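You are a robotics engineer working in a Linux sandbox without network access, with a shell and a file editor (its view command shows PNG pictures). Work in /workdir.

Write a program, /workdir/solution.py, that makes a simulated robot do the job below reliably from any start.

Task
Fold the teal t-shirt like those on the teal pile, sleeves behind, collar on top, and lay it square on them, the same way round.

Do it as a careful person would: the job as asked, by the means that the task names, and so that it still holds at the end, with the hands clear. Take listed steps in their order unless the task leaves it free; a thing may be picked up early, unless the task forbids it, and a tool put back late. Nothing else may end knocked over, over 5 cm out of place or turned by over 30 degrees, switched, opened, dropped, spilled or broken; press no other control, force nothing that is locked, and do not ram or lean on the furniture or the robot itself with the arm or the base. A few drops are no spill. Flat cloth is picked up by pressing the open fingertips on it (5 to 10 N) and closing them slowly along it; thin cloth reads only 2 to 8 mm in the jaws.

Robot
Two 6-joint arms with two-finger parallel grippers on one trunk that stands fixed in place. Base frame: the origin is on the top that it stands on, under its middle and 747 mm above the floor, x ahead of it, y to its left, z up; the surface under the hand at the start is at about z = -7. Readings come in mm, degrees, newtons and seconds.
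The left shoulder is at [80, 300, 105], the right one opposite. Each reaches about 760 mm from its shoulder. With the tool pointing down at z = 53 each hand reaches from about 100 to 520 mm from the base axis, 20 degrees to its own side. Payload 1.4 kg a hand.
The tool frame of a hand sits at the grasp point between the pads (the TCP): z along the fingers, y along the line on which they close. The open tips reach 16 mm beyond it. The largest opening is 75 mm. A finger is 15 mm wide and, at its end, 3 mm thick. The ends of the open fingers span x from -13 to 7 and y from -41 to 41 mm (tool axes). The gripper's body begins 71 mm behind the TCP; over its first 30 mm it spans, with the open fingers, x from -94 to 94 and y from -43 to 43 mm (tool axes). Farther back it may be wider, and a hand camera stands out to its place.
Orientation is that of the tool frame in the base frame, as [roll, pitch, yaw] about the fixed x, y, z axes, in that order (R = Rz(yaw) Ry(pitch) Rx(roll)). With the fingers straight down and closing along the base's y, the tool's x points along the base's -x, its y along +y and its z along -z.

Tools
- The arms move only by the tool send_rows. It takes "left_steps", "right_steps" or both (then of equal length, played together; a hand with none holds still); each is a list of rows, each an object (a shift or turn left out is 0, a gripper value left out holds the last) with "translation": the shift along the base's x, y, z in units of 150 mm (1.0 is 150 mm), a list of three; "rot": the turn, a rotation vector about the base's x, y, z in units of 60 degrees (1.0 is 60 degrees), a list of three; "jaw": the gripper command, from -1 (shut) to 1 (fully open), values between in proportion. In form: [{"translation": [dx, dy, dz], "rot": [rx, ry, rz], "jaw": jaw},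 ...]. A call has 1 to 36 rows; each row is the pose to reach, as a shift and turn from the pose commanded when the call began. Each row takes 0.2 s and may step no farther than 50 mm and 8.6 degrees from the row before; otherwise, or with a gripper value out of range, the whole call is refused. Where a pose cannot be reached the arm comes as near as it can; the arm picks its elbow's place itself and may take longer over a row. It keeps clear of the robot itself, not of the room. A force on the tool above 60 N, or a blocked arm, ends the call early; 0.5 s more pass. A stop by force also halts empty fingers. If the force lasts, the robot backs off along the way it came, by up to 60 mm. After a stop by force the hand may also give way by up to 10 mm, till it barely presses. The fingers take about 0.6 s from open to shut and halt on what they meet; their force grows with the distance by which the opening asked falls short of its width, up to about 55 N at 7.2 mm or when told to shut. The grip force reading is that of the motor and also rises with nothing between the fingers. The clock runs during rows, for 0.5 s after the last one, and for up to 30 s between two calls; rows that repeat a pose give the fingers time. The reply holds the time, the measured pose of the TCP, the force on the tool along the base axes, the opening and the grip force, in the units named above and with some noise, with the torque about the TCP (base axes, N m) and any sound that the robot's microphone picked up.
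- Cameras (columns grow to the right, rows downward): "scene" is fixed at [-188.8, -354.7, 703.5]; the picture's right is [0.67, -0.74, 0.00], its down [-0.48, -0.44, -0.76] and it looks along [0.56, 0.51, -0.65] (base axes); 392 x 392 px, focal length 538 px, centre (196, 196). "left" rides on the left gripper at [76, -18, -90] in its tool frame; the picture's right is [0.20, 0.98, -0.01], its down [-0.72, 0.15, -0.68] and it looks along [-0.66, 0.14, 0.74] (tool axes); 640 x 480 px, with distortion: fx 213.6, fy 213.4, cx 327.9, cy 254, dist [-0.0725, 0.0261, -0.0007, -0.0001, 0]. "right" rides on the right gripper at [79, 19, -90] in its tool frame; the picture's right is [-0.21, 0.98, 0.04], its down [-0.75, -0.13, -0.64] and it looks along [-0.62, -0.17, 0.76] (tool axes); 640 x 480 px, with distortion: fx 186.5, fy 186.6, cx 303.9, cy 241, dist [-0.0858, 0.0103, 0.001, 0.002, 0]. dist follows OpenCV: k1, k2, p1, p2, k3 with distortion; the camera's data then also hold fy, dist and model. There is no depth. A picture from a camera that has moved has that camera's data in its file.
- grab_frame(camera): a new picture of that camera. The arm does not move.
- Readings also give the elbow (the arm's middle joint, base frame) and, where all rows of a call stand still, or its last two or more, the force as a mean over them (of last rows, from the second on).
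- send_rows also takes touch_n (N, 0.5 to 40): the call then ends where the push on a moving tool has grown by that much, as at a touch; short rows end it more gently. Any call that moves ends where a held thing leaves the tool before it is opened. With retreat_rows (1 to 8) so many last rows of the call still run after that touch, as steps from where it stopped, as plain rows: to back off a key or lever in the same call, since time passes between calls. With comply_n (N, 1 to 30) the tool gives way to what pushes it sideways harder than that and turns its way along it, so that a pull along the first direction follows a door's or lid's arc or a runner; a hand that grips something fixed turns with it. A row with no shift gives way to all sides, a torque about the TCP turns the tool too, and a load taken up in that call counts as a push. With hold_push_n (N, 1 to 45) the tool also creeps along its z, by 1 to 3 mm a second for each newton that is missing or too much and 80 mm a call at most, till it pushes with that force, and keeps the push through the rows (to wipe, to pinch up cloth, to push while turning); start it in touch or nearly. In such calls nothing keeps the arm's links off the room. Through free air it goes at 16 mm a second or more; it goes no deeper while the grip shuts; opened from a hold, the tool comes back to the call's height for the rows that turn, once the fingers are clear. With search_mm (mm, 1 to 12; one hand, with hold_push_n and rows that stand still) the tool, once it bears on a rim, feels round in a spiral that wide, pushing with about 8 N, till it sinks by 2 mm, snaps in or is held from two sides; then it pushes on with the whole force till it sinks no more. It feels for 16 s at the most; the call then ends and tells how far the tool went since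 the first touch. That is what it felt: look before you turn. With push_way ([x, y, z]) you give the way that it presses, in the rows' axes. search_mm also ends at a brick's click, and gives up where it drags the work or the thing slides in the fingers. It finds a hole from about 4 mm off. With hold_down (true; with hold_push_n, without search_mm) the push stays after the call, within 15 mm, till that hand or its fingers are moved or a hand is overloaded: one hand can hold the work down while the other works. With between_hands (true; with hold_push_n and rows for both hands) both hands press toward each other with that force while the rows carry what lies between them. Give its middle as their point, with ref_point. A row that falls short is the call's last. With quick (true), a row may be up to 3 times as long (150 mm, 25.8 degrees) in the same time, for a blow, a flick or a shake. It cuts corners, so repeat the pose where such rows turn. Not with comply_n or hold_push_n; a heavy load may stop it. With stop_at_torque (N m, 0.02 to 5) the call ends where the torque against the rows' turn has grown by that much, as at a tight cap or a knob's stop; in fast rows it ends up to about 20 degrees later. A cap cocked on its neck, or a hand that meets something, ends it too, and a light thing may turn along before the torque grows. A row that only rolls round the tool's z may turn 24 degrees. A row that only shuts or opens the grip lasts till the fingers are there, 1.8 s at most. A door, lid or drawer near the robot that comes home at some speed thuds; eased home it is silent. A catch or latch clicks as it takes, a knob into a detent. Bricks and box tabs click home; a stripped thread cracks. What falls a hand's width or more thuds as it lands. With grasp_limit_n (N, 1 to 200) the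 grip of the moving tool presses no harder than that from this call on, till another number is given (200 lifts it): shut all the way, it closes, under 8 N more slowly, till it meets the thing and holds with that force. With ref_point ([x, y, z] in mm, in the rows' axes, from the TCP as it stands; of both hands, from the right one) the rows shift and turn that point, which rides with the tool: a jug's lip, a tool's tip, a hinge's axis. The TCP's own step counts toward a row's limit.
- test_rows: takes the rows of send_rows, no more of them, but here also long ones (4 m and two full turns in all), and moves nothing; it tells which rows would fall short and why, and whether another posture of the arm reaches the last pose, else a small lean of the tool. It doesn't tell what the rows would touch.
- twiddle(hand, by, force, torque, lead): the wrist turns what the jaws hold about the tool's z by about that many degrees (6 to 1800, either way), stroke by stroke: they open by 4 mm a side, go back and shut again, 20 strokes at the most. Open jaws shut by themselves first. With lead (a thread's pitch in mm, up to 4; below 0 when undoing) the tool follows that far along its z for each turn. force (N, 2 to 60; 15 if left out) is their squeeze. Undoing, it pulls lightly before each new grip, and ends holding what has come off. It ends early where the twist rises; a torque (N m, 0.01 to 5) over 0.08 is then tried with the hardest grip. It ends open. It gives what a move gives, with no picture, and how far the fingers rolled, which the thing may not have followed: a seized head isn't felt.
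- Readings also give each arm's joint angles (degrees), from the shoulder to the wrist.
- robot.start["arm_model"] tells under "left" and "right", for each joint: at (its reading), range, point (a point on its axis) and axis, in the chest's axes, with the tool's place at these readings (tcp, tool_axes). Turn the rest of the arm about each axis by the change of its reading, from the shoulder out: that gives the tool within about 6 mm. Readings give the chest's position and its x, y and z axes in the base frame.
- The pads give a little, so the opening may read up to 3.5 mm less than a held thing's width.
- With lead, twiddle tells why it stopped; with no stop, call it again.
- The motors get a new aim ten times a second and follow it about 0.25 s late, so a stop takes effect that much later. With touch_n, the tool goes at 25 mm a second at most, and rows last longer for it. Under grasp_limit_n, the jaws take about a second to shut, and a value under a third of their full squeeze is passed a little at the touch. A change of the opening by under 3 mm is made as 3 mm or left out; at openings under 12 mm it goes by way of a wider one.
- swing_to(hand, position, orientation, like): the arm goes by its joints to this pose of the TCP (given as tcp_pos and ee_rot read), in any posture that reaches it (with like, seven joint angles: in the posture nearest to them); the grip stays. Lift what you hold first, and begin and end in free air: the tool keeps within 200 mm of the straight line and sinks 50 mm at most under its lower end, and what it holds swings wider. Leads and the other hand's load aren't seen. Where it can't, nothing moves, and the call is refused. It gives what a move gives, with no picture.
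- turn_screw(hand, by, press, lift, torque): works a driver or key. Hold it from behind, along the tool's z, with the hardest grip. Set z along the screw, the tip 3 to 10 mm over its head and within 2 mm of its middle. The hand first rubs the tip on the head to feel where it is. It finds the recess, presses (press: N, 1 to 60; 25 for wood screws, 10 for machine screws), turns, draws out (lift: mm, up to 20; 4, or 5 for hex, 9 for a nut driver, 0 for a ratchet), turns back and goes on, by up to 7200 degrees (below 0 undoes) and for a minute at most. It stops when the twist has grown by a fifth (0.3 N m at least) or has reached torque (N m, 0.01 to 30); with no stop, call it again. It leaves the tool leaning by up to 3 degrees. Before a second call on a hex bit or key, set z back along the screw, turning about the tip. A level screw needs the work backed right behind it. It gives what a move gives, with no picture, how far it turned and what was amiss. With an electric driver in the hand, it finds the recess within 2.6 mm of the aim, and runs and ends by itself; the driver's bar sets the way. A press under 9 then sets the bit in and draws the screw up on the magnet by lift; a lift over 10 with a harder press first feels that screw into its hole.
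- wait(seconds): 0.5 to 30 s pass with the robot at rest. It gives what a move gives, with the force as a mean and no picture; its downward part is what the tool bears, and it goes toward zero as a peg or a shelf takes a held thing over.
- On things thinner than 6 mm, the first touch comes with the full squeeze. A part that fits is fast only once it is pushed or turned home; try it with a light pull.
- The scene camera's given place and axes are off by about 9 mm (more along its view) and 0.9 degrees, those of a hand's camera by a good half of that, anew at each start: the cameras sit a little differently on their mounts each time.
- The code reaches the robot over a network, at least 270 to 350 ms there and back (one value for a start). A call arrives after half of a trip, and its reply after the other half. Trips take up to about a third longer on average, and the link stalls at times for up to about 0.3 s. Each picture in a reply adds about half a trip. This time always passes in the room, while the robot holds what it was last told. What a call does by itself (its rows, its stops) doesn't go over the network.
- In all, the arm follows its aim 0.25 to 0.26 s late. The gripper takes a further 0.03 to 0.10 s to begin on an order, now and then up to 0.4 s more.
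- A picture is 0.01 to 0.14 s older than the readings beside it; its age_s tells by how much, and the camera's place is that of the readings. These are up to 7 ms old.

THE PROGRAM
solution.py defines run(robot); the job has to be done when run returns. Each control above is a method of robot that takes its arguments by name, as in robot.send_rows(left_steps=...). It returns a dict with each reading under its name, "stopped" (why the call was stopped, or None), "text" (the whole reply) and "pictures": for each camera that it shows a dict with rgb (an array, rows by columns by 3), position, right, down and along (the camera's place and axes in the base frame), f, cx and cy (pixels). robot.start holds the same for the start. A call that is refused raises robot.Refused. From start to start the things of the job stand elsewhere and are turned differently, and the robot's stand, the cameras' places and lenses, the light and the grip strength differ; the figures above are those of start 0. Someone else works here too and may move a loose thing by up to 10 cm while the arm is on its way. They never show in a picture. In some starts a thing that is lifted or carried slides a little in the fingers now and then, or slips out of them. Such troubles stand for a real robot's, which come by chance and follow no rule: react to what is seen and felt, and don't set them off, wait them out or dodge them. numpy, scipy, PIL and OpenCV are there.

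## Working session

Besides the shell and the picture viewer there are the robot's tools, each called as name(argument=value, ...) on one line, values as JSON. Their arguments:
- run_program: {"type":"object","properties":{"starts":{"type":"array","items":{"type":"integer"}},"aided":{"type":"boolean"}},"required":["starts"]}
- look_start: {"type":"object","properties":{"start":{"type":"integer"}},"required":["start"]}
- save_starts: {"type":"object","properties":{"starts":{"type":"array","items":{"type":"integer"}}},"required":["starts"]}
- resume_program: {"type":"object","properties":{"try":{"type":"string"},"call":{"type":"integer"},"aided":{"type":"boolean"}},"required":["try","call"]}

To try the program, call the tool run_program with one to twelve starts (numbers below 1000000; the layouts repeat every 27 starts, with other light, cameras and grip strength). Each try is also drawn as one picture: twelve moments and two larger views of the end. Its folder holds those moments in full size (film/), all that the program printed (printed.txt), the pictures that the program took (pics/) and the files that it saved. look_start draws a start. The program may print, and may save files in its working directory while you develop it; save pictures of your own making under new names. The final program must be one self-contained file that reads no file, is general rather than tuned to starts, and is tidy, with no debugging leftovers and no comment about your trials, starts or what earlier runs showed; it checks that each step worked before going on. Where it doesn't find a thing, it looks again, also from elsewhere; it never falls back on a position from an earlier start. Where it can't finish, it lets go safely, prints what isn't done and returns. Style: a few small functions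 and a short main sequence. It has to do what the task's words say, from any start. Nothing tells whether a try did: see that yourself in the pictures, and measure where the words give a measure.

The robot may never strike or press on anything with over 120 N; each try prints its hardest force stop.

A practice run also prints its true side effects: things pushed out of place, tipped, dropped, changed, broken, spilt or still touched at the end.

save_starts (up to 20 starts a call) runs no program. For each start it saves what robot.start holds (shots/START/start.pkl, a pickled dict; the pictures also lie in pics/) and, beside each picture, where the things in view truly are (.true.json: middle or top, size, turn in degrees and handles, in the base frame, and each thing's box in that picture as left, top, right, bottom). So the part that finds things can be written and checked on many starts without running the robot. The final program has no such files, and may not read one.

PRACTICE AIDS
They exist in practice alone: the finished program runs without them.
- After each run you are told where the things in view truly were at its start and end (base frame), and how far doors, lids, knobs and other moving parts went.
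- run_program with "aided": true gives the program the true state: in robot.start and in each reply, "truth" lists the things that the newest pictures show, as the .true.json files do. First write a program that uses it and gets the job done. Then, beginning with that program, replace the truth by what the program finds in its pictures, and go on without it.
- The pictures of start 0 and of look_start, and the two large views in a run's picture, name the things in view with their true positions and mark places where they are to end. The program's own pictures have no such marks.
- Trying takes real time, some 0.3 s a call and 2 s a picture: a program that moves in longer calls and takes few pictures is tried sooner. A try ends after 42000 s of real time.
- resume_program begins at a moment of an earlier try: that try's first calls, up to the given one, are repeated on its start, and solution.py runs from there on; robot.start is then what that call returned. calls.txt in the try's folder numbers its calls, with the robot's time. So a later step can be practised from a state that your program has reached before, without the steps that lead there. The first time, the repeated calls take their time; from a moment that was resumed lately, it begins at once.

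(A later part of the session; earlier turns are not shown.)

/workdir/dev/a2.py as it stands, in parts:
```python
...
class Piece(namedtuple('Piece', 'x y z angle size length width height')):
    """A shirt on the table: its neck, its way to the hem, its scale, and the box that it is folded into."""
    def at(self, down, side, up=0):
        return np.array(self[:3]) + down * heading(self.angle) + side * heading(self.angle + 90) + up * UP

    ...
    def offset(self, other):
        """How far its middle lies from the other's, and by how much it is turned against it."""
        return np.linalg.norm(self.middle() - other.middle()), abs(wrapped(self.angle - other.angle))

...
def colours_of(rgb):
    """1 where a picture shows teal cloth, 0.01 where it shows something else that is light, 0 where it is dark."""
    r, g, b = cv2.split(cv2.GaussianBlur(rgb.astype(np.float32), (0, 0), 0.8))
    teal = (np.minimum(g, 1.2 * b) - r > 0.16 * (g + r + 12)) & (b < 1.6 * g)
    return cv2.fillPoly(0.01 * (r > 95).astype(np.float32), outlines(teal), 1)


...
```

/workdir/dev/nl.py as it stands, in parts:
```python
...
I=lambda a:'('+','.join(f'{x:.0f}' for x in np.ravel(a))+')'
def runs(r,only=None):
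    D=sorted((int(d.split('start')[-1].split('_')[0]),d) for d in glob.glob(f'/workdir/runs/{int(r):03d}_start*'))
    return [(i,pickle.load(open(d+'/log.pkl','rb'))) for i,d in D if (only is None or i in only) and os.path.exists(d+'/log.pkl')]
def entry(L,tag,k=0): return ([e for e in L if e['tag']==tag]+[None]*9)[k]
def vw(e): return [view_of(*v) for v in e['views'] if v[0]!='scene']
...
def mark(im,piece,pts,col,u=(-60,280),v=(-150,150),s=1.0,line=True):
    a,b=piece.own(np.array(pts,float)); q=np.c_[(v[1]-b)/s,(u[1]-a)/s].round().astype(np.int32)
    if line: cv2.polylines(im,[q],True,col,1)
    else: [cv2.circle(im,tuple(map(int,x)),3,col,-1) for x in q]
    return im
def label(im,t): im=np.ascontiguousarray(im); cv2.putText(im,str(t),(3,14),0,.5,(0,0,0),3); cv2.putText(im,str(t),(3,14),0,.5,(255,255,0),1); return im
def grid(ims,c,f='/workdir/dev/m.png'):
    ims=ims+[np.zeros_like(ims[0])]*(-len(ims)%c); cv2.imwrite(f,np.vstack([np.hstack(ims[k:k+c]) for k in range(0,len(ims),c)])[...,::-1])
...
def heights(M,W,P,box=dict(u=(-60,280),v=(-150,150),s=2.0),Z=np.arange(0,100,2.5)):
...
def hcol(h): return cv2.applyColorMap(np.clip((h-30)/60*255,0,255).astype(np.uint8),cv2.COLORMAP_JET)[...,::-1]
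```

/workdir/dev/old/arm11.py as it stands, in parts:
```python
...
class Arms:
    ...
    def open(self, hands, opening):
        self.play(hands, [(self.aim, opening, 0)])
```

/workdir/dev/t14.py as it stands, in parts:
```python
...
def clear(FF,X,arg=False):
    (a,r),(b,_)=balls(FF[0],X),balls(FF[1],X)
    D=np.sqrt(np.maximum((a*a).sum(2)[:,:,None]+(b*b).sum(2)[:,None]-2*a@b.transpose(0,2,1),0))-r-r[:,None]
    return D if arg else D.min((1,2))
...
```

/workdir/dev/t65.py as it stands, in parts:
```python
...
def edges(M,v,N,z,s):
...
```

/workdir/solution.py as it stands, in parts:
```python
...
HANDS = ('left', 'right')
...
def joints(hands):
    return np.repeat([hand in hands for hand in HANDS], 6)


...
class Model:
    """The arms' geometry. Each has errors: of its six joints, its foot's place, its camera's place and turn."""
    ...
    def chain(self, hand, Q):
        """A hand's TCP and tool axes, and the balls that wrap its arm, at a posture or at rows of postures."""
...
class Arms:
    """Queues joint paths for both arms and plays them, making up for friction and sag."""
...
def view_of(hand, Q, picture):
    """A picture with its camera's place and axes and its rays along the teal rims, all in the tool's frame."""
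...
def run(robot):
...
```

View /workdir/dev/m.png

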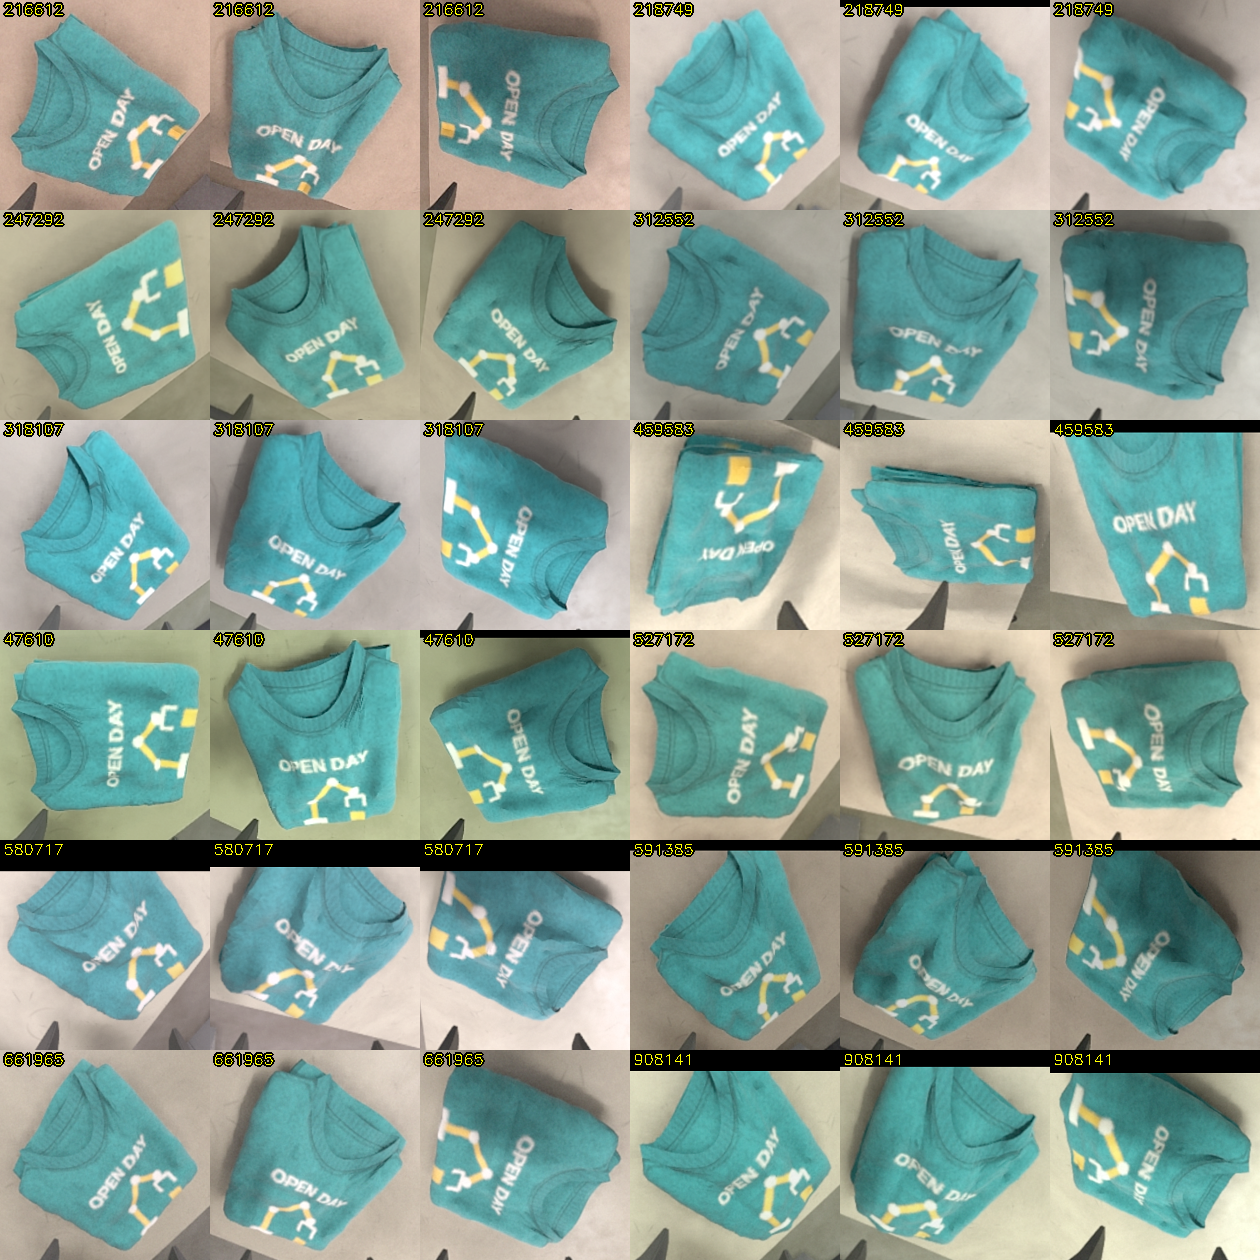

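```bash
cd /workdir/dev; python3 -c "print([n%27 for n in (47734,749606,960725,754957,218749,591385,580717)])"; cat > v11.py <<'E'
"""middle view of each look after the lay: RUN n starts"""
exec(open('/workdir/dev/nl.py').read())
ims=[]; n=int(sys.argv[2]); S=210
for i in sys.argv[3:]:
    d=f'/workdir/runs/{int(sys.argv[1]):03d}_start{i}'
    F=sorted(glob.glob(d+'/pics/*_left.png'),key=lambda f:int(os.path.basename(f).split('_')[0]))[-9:]
    for f in [F[k] for k in (0,1,3,4,6,7)]:
        rgb=cv2.imread(f)[...,::-1]; m=(colours_of(rgb)>.5).astype(np.uint8); _,lab,st,c=cv2.connectedComponentsWithStats(m)
        k=1+st[1:,4].argmax(); x,y,w,h,_=st[k]; r=max(w,h)/2+12; s=S/(2*r)
        A=np.array([[s,0,S/2-s*(x+w/2)],[0,s,S/2-s*(y+h/2)]]); im=cv2.warpAffine(rgb,A,(S,S),flags=cv2.INTER_CUBIC)
        ims.append(label((255*(im/255)**.75).astype(np.uint8),i+' '+os.path.basename(f)[:3]))
grid(ims,6)
E
OMP_NUM_THREADS=1 python v11.py 49 6 218749 591385 580717 908141 312552
```

```text
[25, 5, 11, 10, 22, 4, 1]
```

View /workdir/dev/m.png

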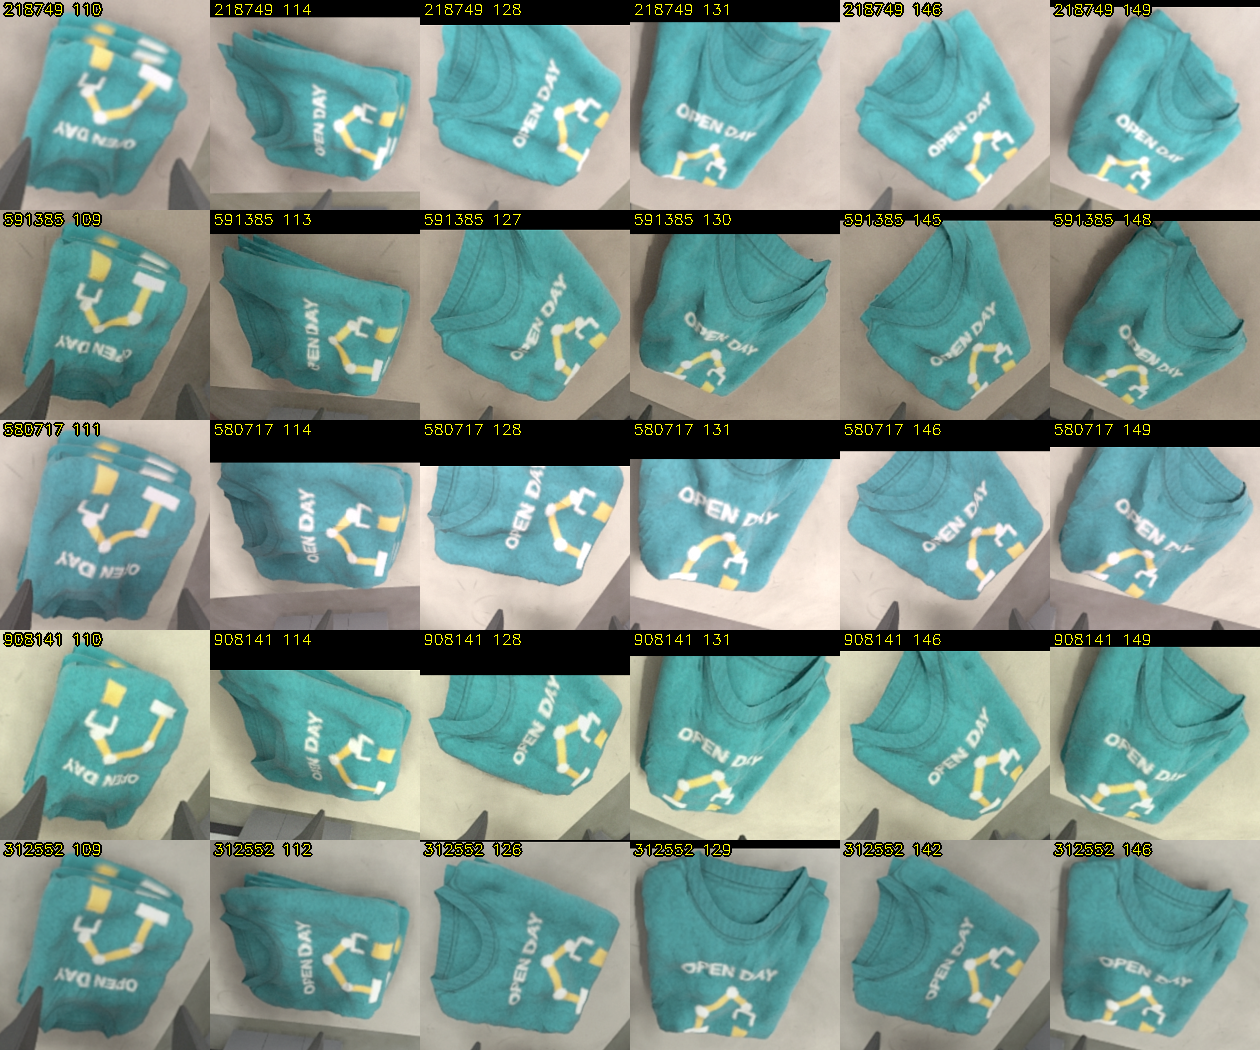

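```bash
cd /workdir/dev; cat nl.py; echo ------; cat v5.py; echo ------; cat t66.py; echo ------; cat t70.py; ls ../runs/049_start218749/pics | head -30 | tr '\n' ' '; ls ../runs/049_start218749/pics | wc -l; cat ../runs/049_start218749/pics/$(ls ../runs/049_start218749/pics | grep left.json | sed -n 3p)
```

```text
"""tools for the new log format"""
import sys,glob,pickle,os
exec(open('/workdir/dev/a1.py').read()+open('/workdir/dev/a2.py').read()+open('/workdir/dev/a3.py').read()+open('/workdir/dev/key.py').read())
np.set_printoptions(precision=1,suppress=True,linewidth=200)
I=lambda a:'('+','.join(f'{x:.0f}' for x in np.ravel(a))+')'
def runs(r,only=None):
    D=sorted((int(d.split('start')[-1].split('_')[0]),d) for d in glob.glob(f'/workdir/runs/{int(r):03d}_start*'))
    return [(i,pickle.load(open(d+'/log.pkl','rb'))) for i,d in D if (only is None or i in only) and os.path.exists(d+'/log.pkl')]
def entry(L,tag,k=0): return ([e for e in L if e['tag']==tag]+[None]*9)[k]
def vw(e): return [view_of(*v) for v in e['views'] if v[0]!='scene']
def ortho(model,view,piece,up,u=(-60,280),v=(-150,150),s=1.0):
    U,Vv=np.meshgrid(np.arange(u[1],u[0],-s),np.arange(v[1],v[0],-s),indexing='ij')
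    P=piece.at(U[...,None],Vv[...,None],up); (place,),(turn,)=cameras(model,[view])
    p=(P-place).reshape(-1,3)@turn@view.axes; px=cv2.projectPoints(p,np.zeros(3),np.zeros(3),*lens(view.picture))[0].reshape(*U.shape,2).astype(np.float32)
    px[(unit(p)[:,2]<.35).reshape(U.shape)]=-9
    return cv2.remap(view.picture['rgb'],px[...,0],px[...,1],cv2.INTER_LINEAR)
def mark(im,piece,pts,col,u=(-60,280),v=(-150,150),s=1.0,line=True):
    a,b=piece.own(np.array(pts,float)); q=np.c_[(v[1]-b)/s,(u[1]-a)/s].round().astype(np.int32)
    if line: cv2.polylines(im,[q],True,col,1)
    else: [cv2.circle(im,tuple(map(int,x)),3,col,-1) for x in q]
    return im
def label(im,t): im=np.ascontiguousarray(im); cv2.putText(im,str(t),(3,14),0,.5,(0,0,0),3); cv2.putText(im,str(t),(3,14),0,.5,(255,255,0),1); return im
def grid(ims,c,f='/workdir/dev/m.png'):
    ims=ims+[np.zeros_like(ims[0])]*(-len(ims)%c); cv2.imwrite(f,np.vstack([np.hstack(ims[k:k+c]) for k in range(0,len(ims),c)])[...,::-1])
def tpiles(e): return sorted([t for t in e['truth'] if 'folded' in t['name']],key=lambda t:-t['centre'][2])
def tshirt(e): return ([t for t in e['truth'] if t['name']=='teal t-shirt']+[None])[0]
def heights(M,W,P,box=dict(u=(-60,280),v=(-150,150),s=2.0),Z=np.arange(0,100,2.5)):
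    C=[];O=[]; G=lambda a,s:cv2.GaussianBlur(a,(0,0),s)
    for z in Z:
        ims=np.array([ortho(M,v,P,z,**box) for v in W]).astype(np.float32); g=np.log(ims[...,1]+ims[...,2]+20); ok=(ims[...,1]>1.25*ims[...,0]+5)|(ims[...,0]>95)
        ok=np.array([G(o.astype(np.float32),2)>.9 for o in ok]); d=np.array([G(x,.6)-G(x,3) for x in g]); d=np.array([x/np.sqrt(G(x*x,3)+1e-5) for x in d])*ok
        n=ok.sum(0); C.append(G(((d.sum(0)**2-(d*d).sum(0))/np.maximum(n*(n-1),2)).astype(np.float32),3.5)); O.append((ims*ok[...,None]).sum(0)/np.maximum(n,1)[...,None])
    C=np.array(C); S=np.zeros_like(C); k=np.arange(len(Z)); pen=np.minimum(.25*abs(k[:,None]-k),3).astype(np.float32)
    for ax in (1,2):
        for sg in (1,-1):
            A=np.moveaxis(C,ax,0)[::sg]; T=np.moveaxis(S,ax,0)[::sg]; acc=np.zeros_like(A[0])
            for j in range(len(A)): acc=A[j]+(acc[None]-pen[:,:,None]).max(1); acc-=acc.max(0); T[j]+=acc
    K=S.argmax(0); return Z[K],np.take_along_axis(np.array(O),K[None,...,None],0)[0].astype(np.uint8)
def hcol(h): return cv2.applyColorMap(np.clip((h-30)/60*255,0,255).astype(np.uint8),cv2.COLORMAP_JET)[...,::-1]
------
"""v5.py RUN tags cols starts: true ortho + height map (blue 30, green 60, red 90)"""
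exec(open('/workdir/dev/nl.py').read())
ims=[]
for i,L in runs(sys.argv[1],[int(x) for x in sys.argv[4:]] or None):
    for e in L:
        if e['tag'] in sys.argv[2].split(','):
            P=Piece(*e.get('stack',e.get('near')))
            if e['tag']!='back': P=Piece(*entry(L,'near')['near'])
            h,im=heights(Model(e['errors']),vw(e),P); t=colours_of(im)>0; c=hcol(h)*t[...,None]; x=h[45:135,38:112]
            both=cv2.resize(np.hstack([mark(np.ascontiguousarray(a),P,[P.at(-5,-92),P.at(208,-92),P.at(208,92),P.at(-5,92)],(255,255,255),s=2) for a in (im,c.astype(np.uint8))]),None,fx=1.4,fy=1.4)
            ims.append(label(both,f"{i} {e['tag']}  {np.median(x):.0f}+-{x.std():.1f} top {tshirt(e)['top_z']-P.z if tshirt(e) else 0:.0f}"))
grid(ims,int(sys.argv[3]))
------
"""best-view edges (median,max) of pile and stack; top"""
exec(open('/workdir/dev/t65.py').read().split('for i,L in')[0])
for i,L in runs(sys.argv[1],[int(x) for x in sys.argv[2:]] or None):
    if not entry(L,'end'): continue
    n=[e for e in L if e['tag']=='near'][-1]; N=Piece(*n['near']); s=entry(L,'plan')['side'][0]; txt=''
    var=open(glob.glob(f'/workdir/runs/{int(sys.argv[1]):03d}_start{i}')[0]+'/log.txt').readline().split(' ',2)[2].strip().translate(str.maketrans('','',"{}': "))[:8]
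    for e,z in ((n,20),(entry(L,'again'),42),(entry(L,'end'),40)):
        if not e or not e['views']: continue
        M=Model(e['errors']); R=np.array([edges(M,v,N,z,s)[1] for v in vw(e)[-6:]]); far=np.nanmax(R[:,0],0); near=np.nanmin(R[:,1],0); t=tshirt(e)
        txt+=f" | {e['tag']} {I(far)}{I(near)} w {I(near-far)}"+(f" top {t['top_z']-N.z:.0f} neck {s*N.own(np.array(t['neck']))[1]-(far[0]+near[0])/2:.0f}" if z>20 else '')
    print(i,var.ljust(7),txt)
------
"""truth only: neck vs own centre, neck vs pile centre, shirt centre vs pile centres, in the near frame"""
exec(open('/workdir/dev/nl.py').read())
for r in sys.argv[1:]:
  R=[]
  for i,L in runs(r):
    e=entry(L,'end')
    if not e: continue
    n=[e for e in L if e['tag']=='near'][-1]; N=Piece(*n['near']); s=entry(L,'plan')['side'][0]
    t=tshirt(e); P=tpiles(e); o=lambda p:np.array(N.own(np.array(p)))*[1,s]
    S=Piece(*e['stack'])
    row=np.r_[o(t['neck'])-o(t['centre']),o(t['centre'])-o(P[0]['centre']),o(t['centre'])-o(P[-1]['centre']),o(P[0]['centre'])-o(N.middle()),o(S.middle())-o(N.middle()),s*wrapped(S.angle-N.angle)]
    R.append(row)
    if r==sys.argv[-1]: print(i,I(row))
  print(r,'mean',np.mean(R,0),'\n   sd',np.std(R,0))
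000_left.json 000_left.png 000_right.json 000_right.png 000_scene.json 000_scene.png 002_left.json 002_left.png 003_right.json 003_right.png 007_left.json 007_left.png 008_right.json 008_right.png 010_left.json 010_left.png 011_right.json 011_right.png 015_left.json 015_left.png 016_right.json 016_right.png 019_left.json 019_left.png 020_right.json 020_right.png 022_left.json 022_left.png 023_right.json 023_right.png 118
{"position": [165.6, 290.7, 321.0], "right": [0.2415, 0.9702, -0.0223], "down": [0.3174, -0.0573, 0.9466], "along": [0.9171, -0.2357, -0.3218], "f": 237.9, "cx": 307.6, "cy": 235.0, "fy": 239.1, "dist": [-0.0798, 0.0408, 0.0034, 0.0009, 0], "model": "radial", "age_s": 0.038}
```

save_starts(starts=[47610,318107,580717,312552,247292,908141,527172,216612,591385,459583,661965,218749,997202,754957,296450,540302])

```text
shots/47610: start.pkl, pics/000_scene.true.json, pics/000_right.true.json, pics/000_left.true.json
shots/318107: start.pkl, pics/000_scene.true.json, pics/000_right.true.json, pics/000_left.true.json
shots/580717: start.pkl, pics/000_scene.true.json, pics/000_right.true.json, pics/000_left.true.json
shots/312552: start.pkl, pics/000_scene.true.json, pics/000_right.true.json, pics/000_left.true.json
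shots/247292: start.pkl, pics/000_scene.true.json, pics/000_right.true.json, pics/000_left.true.json
shots/908141: start.pkl, pics/000_scene.true.json, pics/000_right.true.json, pics/000_left.true.json
shots/527172: start.pkl, pics/000_scene.true.json, pics/000_right.true.json, pics/000_left.true.json
shots/216612: start.pkl, pics/000_scene.true.json, pics/000_right.true.json, pics/000_left.true.json
shots/591385: start.pkl, pics/000_scene.true.json, pics/000_right.true.json, pics/000_left.true.json
shots/459583: start.pkl, pics/000_scene.true.json, pics/000_right.true.json, pics/000_left.true.json
shots/661965: start.pkl, pics/000_scene.true.json, pics/000_right.true.json, pics/000_left.true.json
shots/218749: start.pkl, pics/000_scene.true.json, pics/000_right.true.json, pics/000_left.true.json
shots/997202: start.pkl, pics/000_scene.true.json, pics/000_right.true.json, pics/000_left.true.json
shots/754957: start.pkl, pics/000_scene.true.json, pics/000_right.true.json, pics/000_left.true.json
shots/296450: start.pkl, pics/000_scene.true.json, pics/000_right.true.json, pics/000_left.true.json
shots/540302: start.pkl, pics/000_scene.true.json, pics/000_right.true.json, pics/000_left.true.json
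```

```bash
cd /workdir/dev; cat t65.py | head -20; cat key.py; cat > replay.py <<'E'
"""replay.py RUN START: rebuild the views and fits of an unaided try from its saved pictures -> runs/.../log.pkl"""
import sys,glob,os,json,pickle
d=glob.glob(f'/workdir/runs/{int(sys.argv[1]):03d}_start{sys.argv[2]}')[0]
exec(open(d+'/solution.py').read())
start=pickle.load(open(f'/workdir/shots/{sys.argv[2]}/start.pkl','rb'))
F={h:iter(sorted(glob.glob(d+f'/pics/*_{h}.png'),key=lambda f:int(os.path.basename(f).split('_')[0]))[1:]) for h in HANDS}
Q0=np.hstack([np.delete(start[h+'_joint angles'],2) for h in HANDS]); V0={h:view_of(h,Q0,start['pictures'][h]) for h in HANDS}
SEEN=[];LOG=[]
def glance(arms):
    Q=arms.aim.copy(); P={}
    for h in HANDS:
        f=next(F[h]); P[h]=p=dict(json.load(open(f[:-3]+'json')),rgb=cv2.imread(f)[...,::-1].copy()); m=joints([h])
        def res(q):
            Q[m]=q; t,R,_=Model().chain(h,Q); return np.r_[t+R@V0[h].mount-p['position'],300*(R@V0[h].axes-np.array([p['right'],p['down'],p['along']]).T).ravel()]
        r=least_squares(res,Q[m].copy()); Q[m]=r.x
        if r.cost>2 or abs(r.x-arms.aim[m]).max()>25: print(sys.argv[2],'mismatch',os.path.basename(f),round(r.cost,1),(r.x-arms.aim[m]).round())
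    SEEN.extend((h,Q,P[h]) for h in HANDS); return [view_of(h,Q,P[h]) for h in HANDS]
Arms.angles=lambda s:getattr(s,'aim',Q0); Arms.gap=lambda s,h:6; Arms.go=lambda s,rest=0:s.queue.clear()
_f,_p,_d=find_again,plan,draw_pile
def keep(tag,m,views,**k): LOG.append(dict(tag=tag,views=views,truth=[],errors=np.array(list(m.errors.values())),**{n:tuple(np.ravel(v)) for n,v in k.items()}))
def find_again(arms,*a):
    SEEN.clear(); o=_f(arms,*a); tag,key={'fold_in_half':('half','half'),'draw_pile':('near','near'),'fold_onto_pile':('end','stack'),'push_back':('back','stack')}.get(sys._getframe(1).f_code.co_name,('again','piece'))
    keep(tag,arms.model,SEEN[:],**{key:o}); return o
def plan(m,shirt,pile):
    o=_p(m,shirt,pile); keep('plan',m,[],shirt=shirt,pile=pile,near=o[1],half=o[0],side=o[2]); return o
def draw_pile(arms,*a):
    o=_d(arms,*a); any(e['tag']=='near' for e in LOG) or keep('near',arms.model,[],near=o[0]); return o
class R: start=start; Refused=KeyboardInterrupt
try: run(R)
except StopIteration: print(sys.argv[2],'ran out of pictures')
print(sys.argv[2],[e['tag'] for e in LOG],'left over',len(list(F['left']))); pickle.dump(LOG,open(d+'/log.pkl','wb'))
E
nproc; export OMP_NUM_THREADS=1; time (for s in 47610 318107 580717 312552 247292 908141 527172 216612 591385 459583 661965 218749; do echo 49 $s; done; for s in 997202 754957 296450 540302; do echo 48 $s; done) | xargs -P 4 -L1 python replay.py
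```

```text
"""per view: camera v and the silhouette's v-extents at a given height"""
exec(open('/workdir/dev/nl.py').read())
def edges(M,v,N,z,s):
    U,Vv=np.meshgrid(np.arange(30,200,4.),np.arange(-160,161,1.),indexing='ij'); (place,),(turn,)=cameras(M,[v])
    a=unit(N.at(U[...,None],s*Vv[...,None],z)-place).reshape(-1,3)@turn@v.axes; px=cv2.projectPoints(a,np.zeros(3),np.zeros(3),*lens(v.picture))[0][:,0]
    c=(sample(v.colours,px)*(a[:,2]>.45)).reshape(U.shape); light=(c>.005)&(c<.5); out=[]
    for sg in (-1,1):
        r=[]
        for row,t in zip(light[:,160::sg],c[:,160::sg]>=.5):
            k=np.flatnonzero(row[70:])
            if len(k) and t[70+k[0]-5:70+k[0]].any(): r.append(np.flatnonzero(t[:70+k[0]])[-1]+.5)
        out.append(sg*np.percentile(r,[50,97]) if len(r)>25 else [np.nan]*2)
    return s*N.own(place)[1],out
for i,L in runs(sys.argv[1],[int(x) for x in sys.argv[2:]] or None):
    if not entry(L,'end'): continue
    n=[e for e in L if e['tag']=='near'][-1]; N=Piece(*n['near']); s=entry(L,'plan')['side'][0]
    for e,z in ((n,20),(entry(L,'end'),40)):
        M=Model(e['errors']); R=sorted([edges(M,v,N,z,s) for v in vw(e)[-6:]],key=lambda r:r[0])
        print(i,e['tag'].ljust(4),'far',*[f'{c:.0f}:{I(o[0])}' for c,o in R if o[0][0]==o[0][0]][:3],'| near',*[f'{c:.0f}:{I(o[1])}' for c,o in R[::-1] if o[1][0]==o[1][0]][:3])
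def layout(robot):
    K={(320, -64): 0, (385, 326): 0, (379, 332): 0, (304, -23): 1, (396, 403): 1, (391, 409): 1, (339, -9): 2, (429, 329): 2, (423, 336): 2, (359, 56): 3, (427, 486): 3, (419, 488): 3, (314, -7): 4, (325, 417): 4, (319, 423): 4, (296, 12): 5, (593, 205): 5, (593, 213): 5, (316, 39): 6, (374, 467): 6, (367, 472): 6, (301, -50): 7, (405, 359): 7, (398, 363): 7, (317, 21): 8, (435, 399): 8, (429, 405): 8, (392, -12): 9, (366, 433): 9, (357, 432): 9, (323, -27): 10, (398, 432): 10, (394, 439): 10, (323, -125): 11, (425, 239): 11, (418, 244): 11, (345, -71): 12, (404, 330): 12, (397, 334): 12, (301, -10): 13, (401, 341): 13, (395, 347): 13, (357, 45): 14, (394, 459): 14, (386, 462): 14, (299, -16): 15, (400, 391): 15, (392, 394): 15, (482, -331): 16, (261, 41): 16, (253, 39): 16, (301, -37): 17, (469, 267): 17, (463, 273): 17, (360, 69): 18, (472, 353): 18, (466, 358): 18, (327, -19): 19, (372, 412): 19, (375, 420): 19, (291, 18): 20, (344, 430): 20, (338, 435): 20, (289, -34): 21, (386, 398): 21, (378, 401): 21, (317, 49): 22, (332, 425): 22, (326, 431): 22, (324, -53): 23, (459, 393): 23, (454, 400): 23, (320, -9): 24, (413, 352): 24, (406, 356): 24, (303, 36): 25, (374, 369): 25, (366, 373): 25, (284, -21): 26, (416, 434): 26, (408, 431): 26}
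    return min((np.linalg.norm(np.subtract(c,t['centre'][:2])),i) for c,i in K.items() for t in robot.start['truth'])[1]
PILES={0: (379.0, 332.0, 33.0, -4.6), 1: (391.0, 409.0, 39.0, -11.1), 2: (423.0, 336.0, 33.0, -6.1), 3: (419.0, 488.0, 39.0, 25.5), 4: (319.0, 423.0, 36.0, -4.6), 5: (593.0, 213.0, 38.0, -50.6), 6: (367.0, 472.0, 33.0, 5.3), 7: (398.0, 363.0, 40.0, 13.7), 8: (429.0, 405.0, 34.0, 2.8), 9: (357.0, 432.0, 36.0, 48.3), 10: (394.0, 439.0, 37.0, -14.3), 11: (418.0, 244.0, 39.0, 8.3), 12: (397.0, 334.0, 35.0, 12.8), 13: (395.0, 347.0, 38.0, -2.2), 14: (386.0, 462.0, 33.0, 23.0), 15: (392.0, 394.0, 34.0, 16.2), 16: (253.0, 39.0, 34.0, 55.7), 17: (463.0, 273.0, 38.0, -2.7), 18: (466.0, 358.0, 36.0, 2.4), 19: (375.0, 420.0, 38.0, -70.3), 20: (338.0, 435.0, 38.0, 4.6), 21: (378.0, 401.0, 34.0, 20.1), 22: (326.0, 431.0, 33.0, -3.1), 23: (454.0, 400.0, 34.0, -11.4), 24: (406.0, 356.0, 31.0, 9.0), 25: (366.0, 373.0, 35.0, 14.6), 26: (408.0, 431.0, 37.0, 64.5)}
2
318107 ['plan', 'half', 'near', 'end', 'back', 'back'] left over 0
580717 ['plan', 'half', 'near', 'end', 'back', 'back'] left over 0
47610 ['plan', 'half', 'near', 'end', 'back'] left over 0
312552 ['plan', 'half', 'near', 'end', 'back', 'back'] left over 0
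247292 ['plan', 'half', 'near', 'end', 'back'] left over 0
216612 ['plan', 'half', 'near', 'end', 'back', 'back'] left over 0
527172 ['plan', 'half', 'near', 'end', 'back'] left over 3
908141 ['plan', 'half', 'near', 'end', 'back', 'back'] left over 0
459583 ['plan', 'again', 'half', 'near', 'end'] left over 0
591385 ['plan', 'half', 'near', 'end', 'back', 'back'] left over 0
661965 ['plan', 'half', 'near', 'end', 'back', 'back', 'back'] left over 0
218749 ['plan', 'half', 'near', 'end', 'back', 'back'] left over 0
296450 ['plan', 'half', 'near', 'end', 'back', 'back', 'back', 'back'] left over 0
540302 ['plan', 'half', 'near', 'end', 'back'] left over 0
997202 ['plan', 'half', 'near', 'end', 'back', 'back', 'back'] left over 0
754957 ['plan', 'half', 'near', 'end', 'back', 'back'] left over 0
real	6m59.024s
user	13m26.527s
sys	0m4.654s
```

```bash
cd /workdir/dev; export OMP_NUM_THREADS=1; cat > v12.py <<'E'
"""last look of each try: ortho + height map"""
exec(open('/workdir/dev/nl.py').read())
ims=[]
for i,L in runs(sys.argv[1],[int(x) for x in sys.argv[2:]] or None):
    e=L[-1]; P=Piece(*e['stack'])
    if entry(L,'again'): print(i,'again',Piece(*entry(L,'again')['piece']).offset(Piece(*entry(L,'plan')['shirt'])))
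    N=Piece(*[x for x in L if x['tag']=='near'][-1]['near']); S=Piece(*entry(L,'end')['stack'])
    h,im=heights(Model(e['errors']),vw(e),P); t=colours_of(im)>0; c=hcol(h)*t[...,None]; x=h[45:135,40:110]
    print(i,'off',I(S.offset(N)),'heights 5/50/95/max',I(np.percentile(x,[5,50,95,100])),'views',len(e['views']),'path',*[I(Piece(*k['stack']).offset(Piece(*entry(L,'plan')['pile']))) for k in L if 'stack' in k])
    both=cv2.resize(np.hstack([mark(np.ascontiguousarray(a),P,[P.at(-5,-92),P.at(208,-92),P.at(208,92),P.at(-5,92)],(255,255,255),s=2) for a in (im,c.astype(np.uint8))]),None,fx=1.4,fy=1.4)
    ims.append(label(both,f"{i} {e['tag']}  {np.median(x):.0f}+-{x.std():.1f}"))
grid(ims,3)
E
python v12.py 49; python - <<'E'
exec(open('/workdir/dev/t65.py').read().split('for i,L in')[0])
import warnings; warnings.simplefilter('ignore')
for r in (48,49):
  for i,L in runs(r):
    n=[e for e in L if e['tag']=='near'][-1]; N=Piece(*n['near']); s=entry(L,'plan')['side'][0]; txt=''
    for e,z in ((n,20),(entry(L,'end'),40)):
        if not e or not e['views']: continue
        M=Model(e['errors']); R=np.array([edges(M,v,N,z,s)[1] for v in vw(e)[-6:]]); far=np.nanmax(R[:,0],0); near=np.nanmin(R[:,1],0)
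        txt+=f" | {e['tag']} {I(far)}{I(near)} w {I(near-far)}"
    print(i,txt)
E
```

```text
47610 off (2,1) heights 5/50/95/max (45,50,58,58) views 6 path (256,30) (2,2)
216612 off (7,1) heights 5/50/95/max (48,58,65,75) views 6 path (208,80) (66,19) (11,4)
218749 off (7,4) heights 5/50/95/max (48,52,62,70) views 6 path (255,84) (60,19) (7,0)
247292 off (9,4) heights 5/50/95/max (50,55,60,60) views 6 path (249,19) (25,7)
312552 off (5,0) heights 5/50/95/max (48,55,65,70) views 6 path (155,90) (40,13) (11,2)
318107 off (9,0) heights 5/50/95/max (50,55,60,60) views 6 path (265,82) (41,18) (12,4)
459583 again (np.float64(0.6410287904423189), np.float64(0.15794041638349654))
459583 off (10,2) heights 5/50/95/max (48,55,60,60) views 6 path (10,2)
527172 off (5,1) heights 5/50/95/max (48,60,68,72) views 6 path (170,72) (23,8)
580717 off (8,4) heights 5/50/95/max (45,52,65,72) views 6 path (229,90) (64,21) (17,0)
591385 off (11,2) heights 5/50/95/max (50,52,62,65) views 6 path (249,89) (39,17) (10,0)
661965 off (10,1) heights 5/50/95/max (50,60,70,78) views 6 path (302,78) (50,12) (26,2) (15,0)
908141 off (4,4) heights 5/50/95/max (45,60,70,72) views 6 path (229,90) (54,18) (15,6)
296450  | near (-86,-88)(89,96) w (176,184) | end (-92,-94)(96,100) w (188,193)
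540302  | near (-98,-102)(82,84) w (180,186) | end (-98,-100)(86,89) w (185,190)
754957  | near (-84,-86)(88,99) w (172,186) | end (-88,-92)(102,102) w (190,194)
997202  | near (-84,-86)(88,90) w (172,176) | end (-76,-78)(94,98) w (171,176)
47610  | near (-86,-86)(88,98) w (174,184) | end (-90,-94)(96,98) w (186,193)
216612  | near (-86,-88)(86,94) w (172,182) | end (-84,-88)(90,96) w (174,184)
218749  | near (-82,-84)(88,97) w (170,180) | end (-90,-92)(94,100) w (183,191)
247292  | near (-84,-86)(90,98) w (175,184) | end (-96,-98)(98,100) w (194,198)
312552  | near (-84,-86)(86,94) w (170,180) | end (-90,-94)(94,94) w (183,189)
318107  | near (-84,-84)(88,97) w (172,182) | end (-90,-92)(96,98) w (185,190)
459583  | end (-94,-96)(94,102) w (187,197)
527172  | near (-84,-84)(86,93) w (170,178) | end (-78,-80)(94,96) w (173,176)
580717  | near (-82,-84)(88,100) w (171,184) | end (-86,-87)(94,98) w (180,186)
591385  | near (-82,-84)(88,93) w (170,176) | end (-86,-88)(96,99) w (181,187)
661965  | near (-84,-84)(88,96) w (172,181) | end (-92,-94)(98,100) w (189,193)
908141  | near (-84,-86)(86,90) w (171,176) | end (-80,-82)(90,92) w (170,173)
```

View /workdir/dev/m.png

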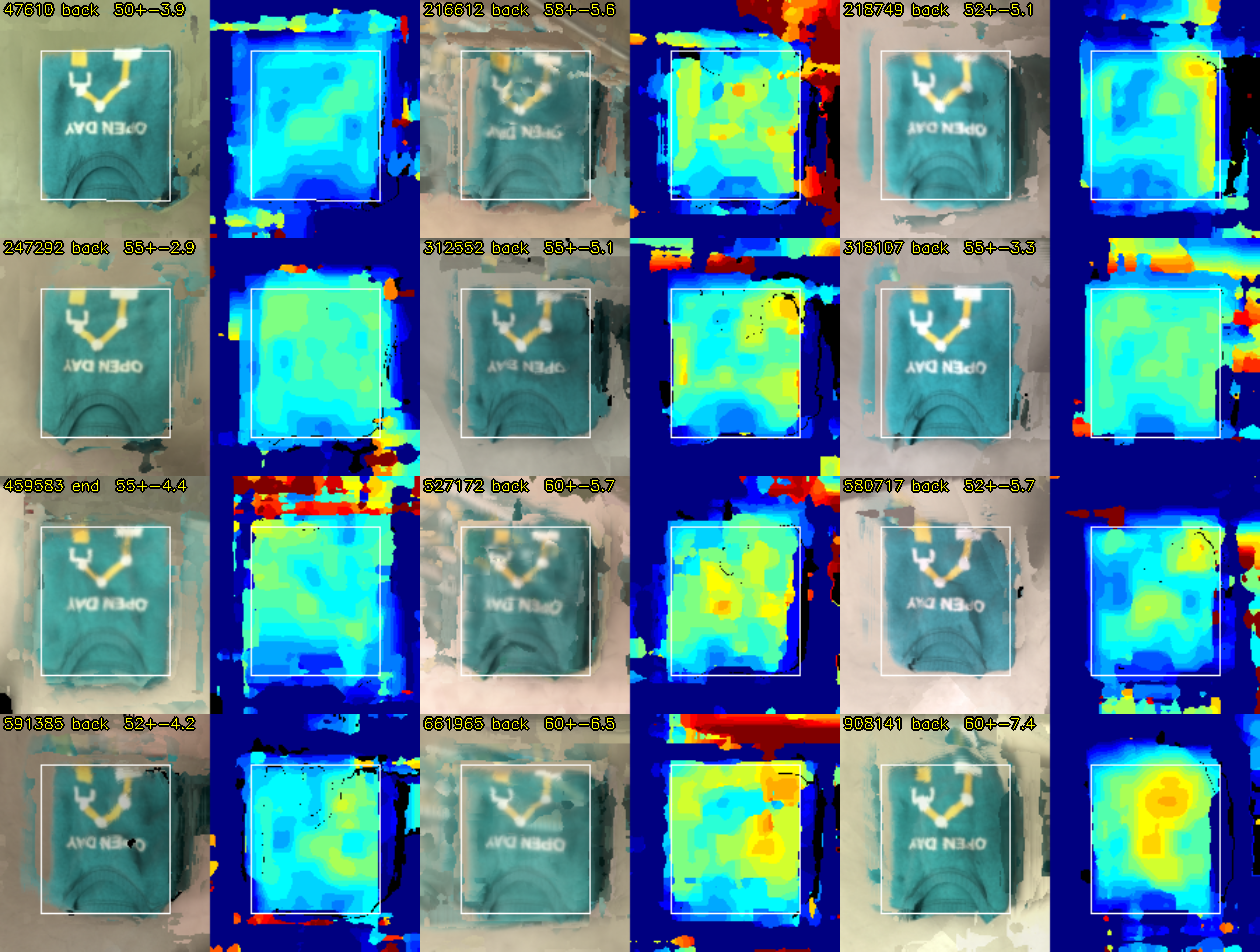

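```bash
cd /workdir/dev; export OMP_NUM_THREADS=1; python v12.py 48; cd ..; cmp solution.py runs/049_start218749/solution.py && cmp solution.py runs/048_start812800/solution.py && echo same; grep -n -E "open\(|truth|pickle|print\(|import os|TEMP|start[0-9]" solution.py; rm -rf __pycache__; wc -l solution.py
```

```text
296450 off (10,0) heights 5/50/95/max (50,58,62,85) views 6 path (109,78) (99,44) (56,31) (27,15) (19,5)
540302 off (8,2) heights 5/50/95/max (50,55,62,72) views 6 path (250,6) (15,2)
754957 off (15,2) heights 5/50/95/max (50,55,62,65) views 6 path (256,100) (80,33) (32,10)
997202 off (7,0) heights 5/50/95/max (45,58,70,88) views 6 path (69,63) (46,26) (30,17) (19,11)
same
884:        print(f'Not done: {undone}; {trouble}.')
886 solution.py
```

View /workdir/dev/m.png

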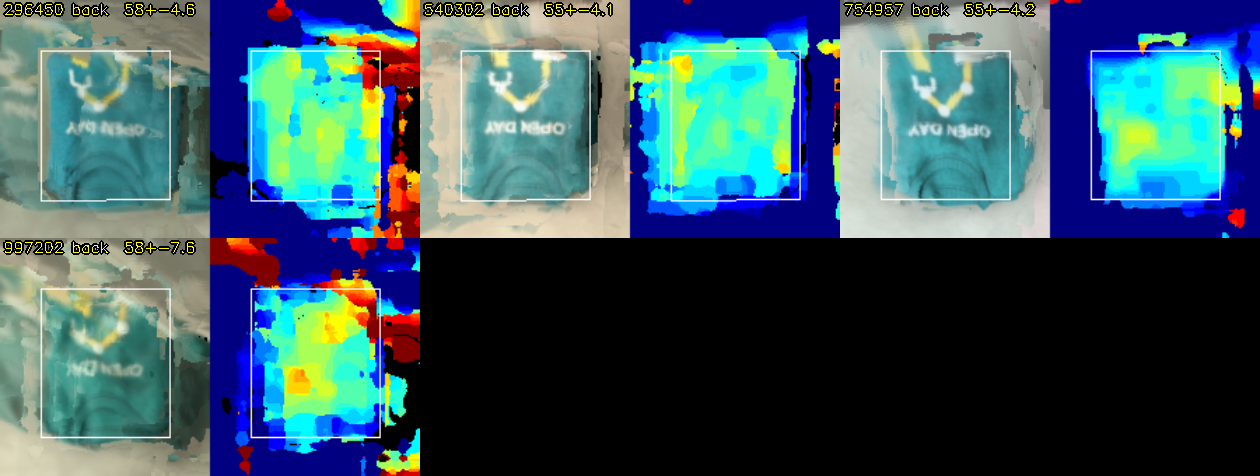

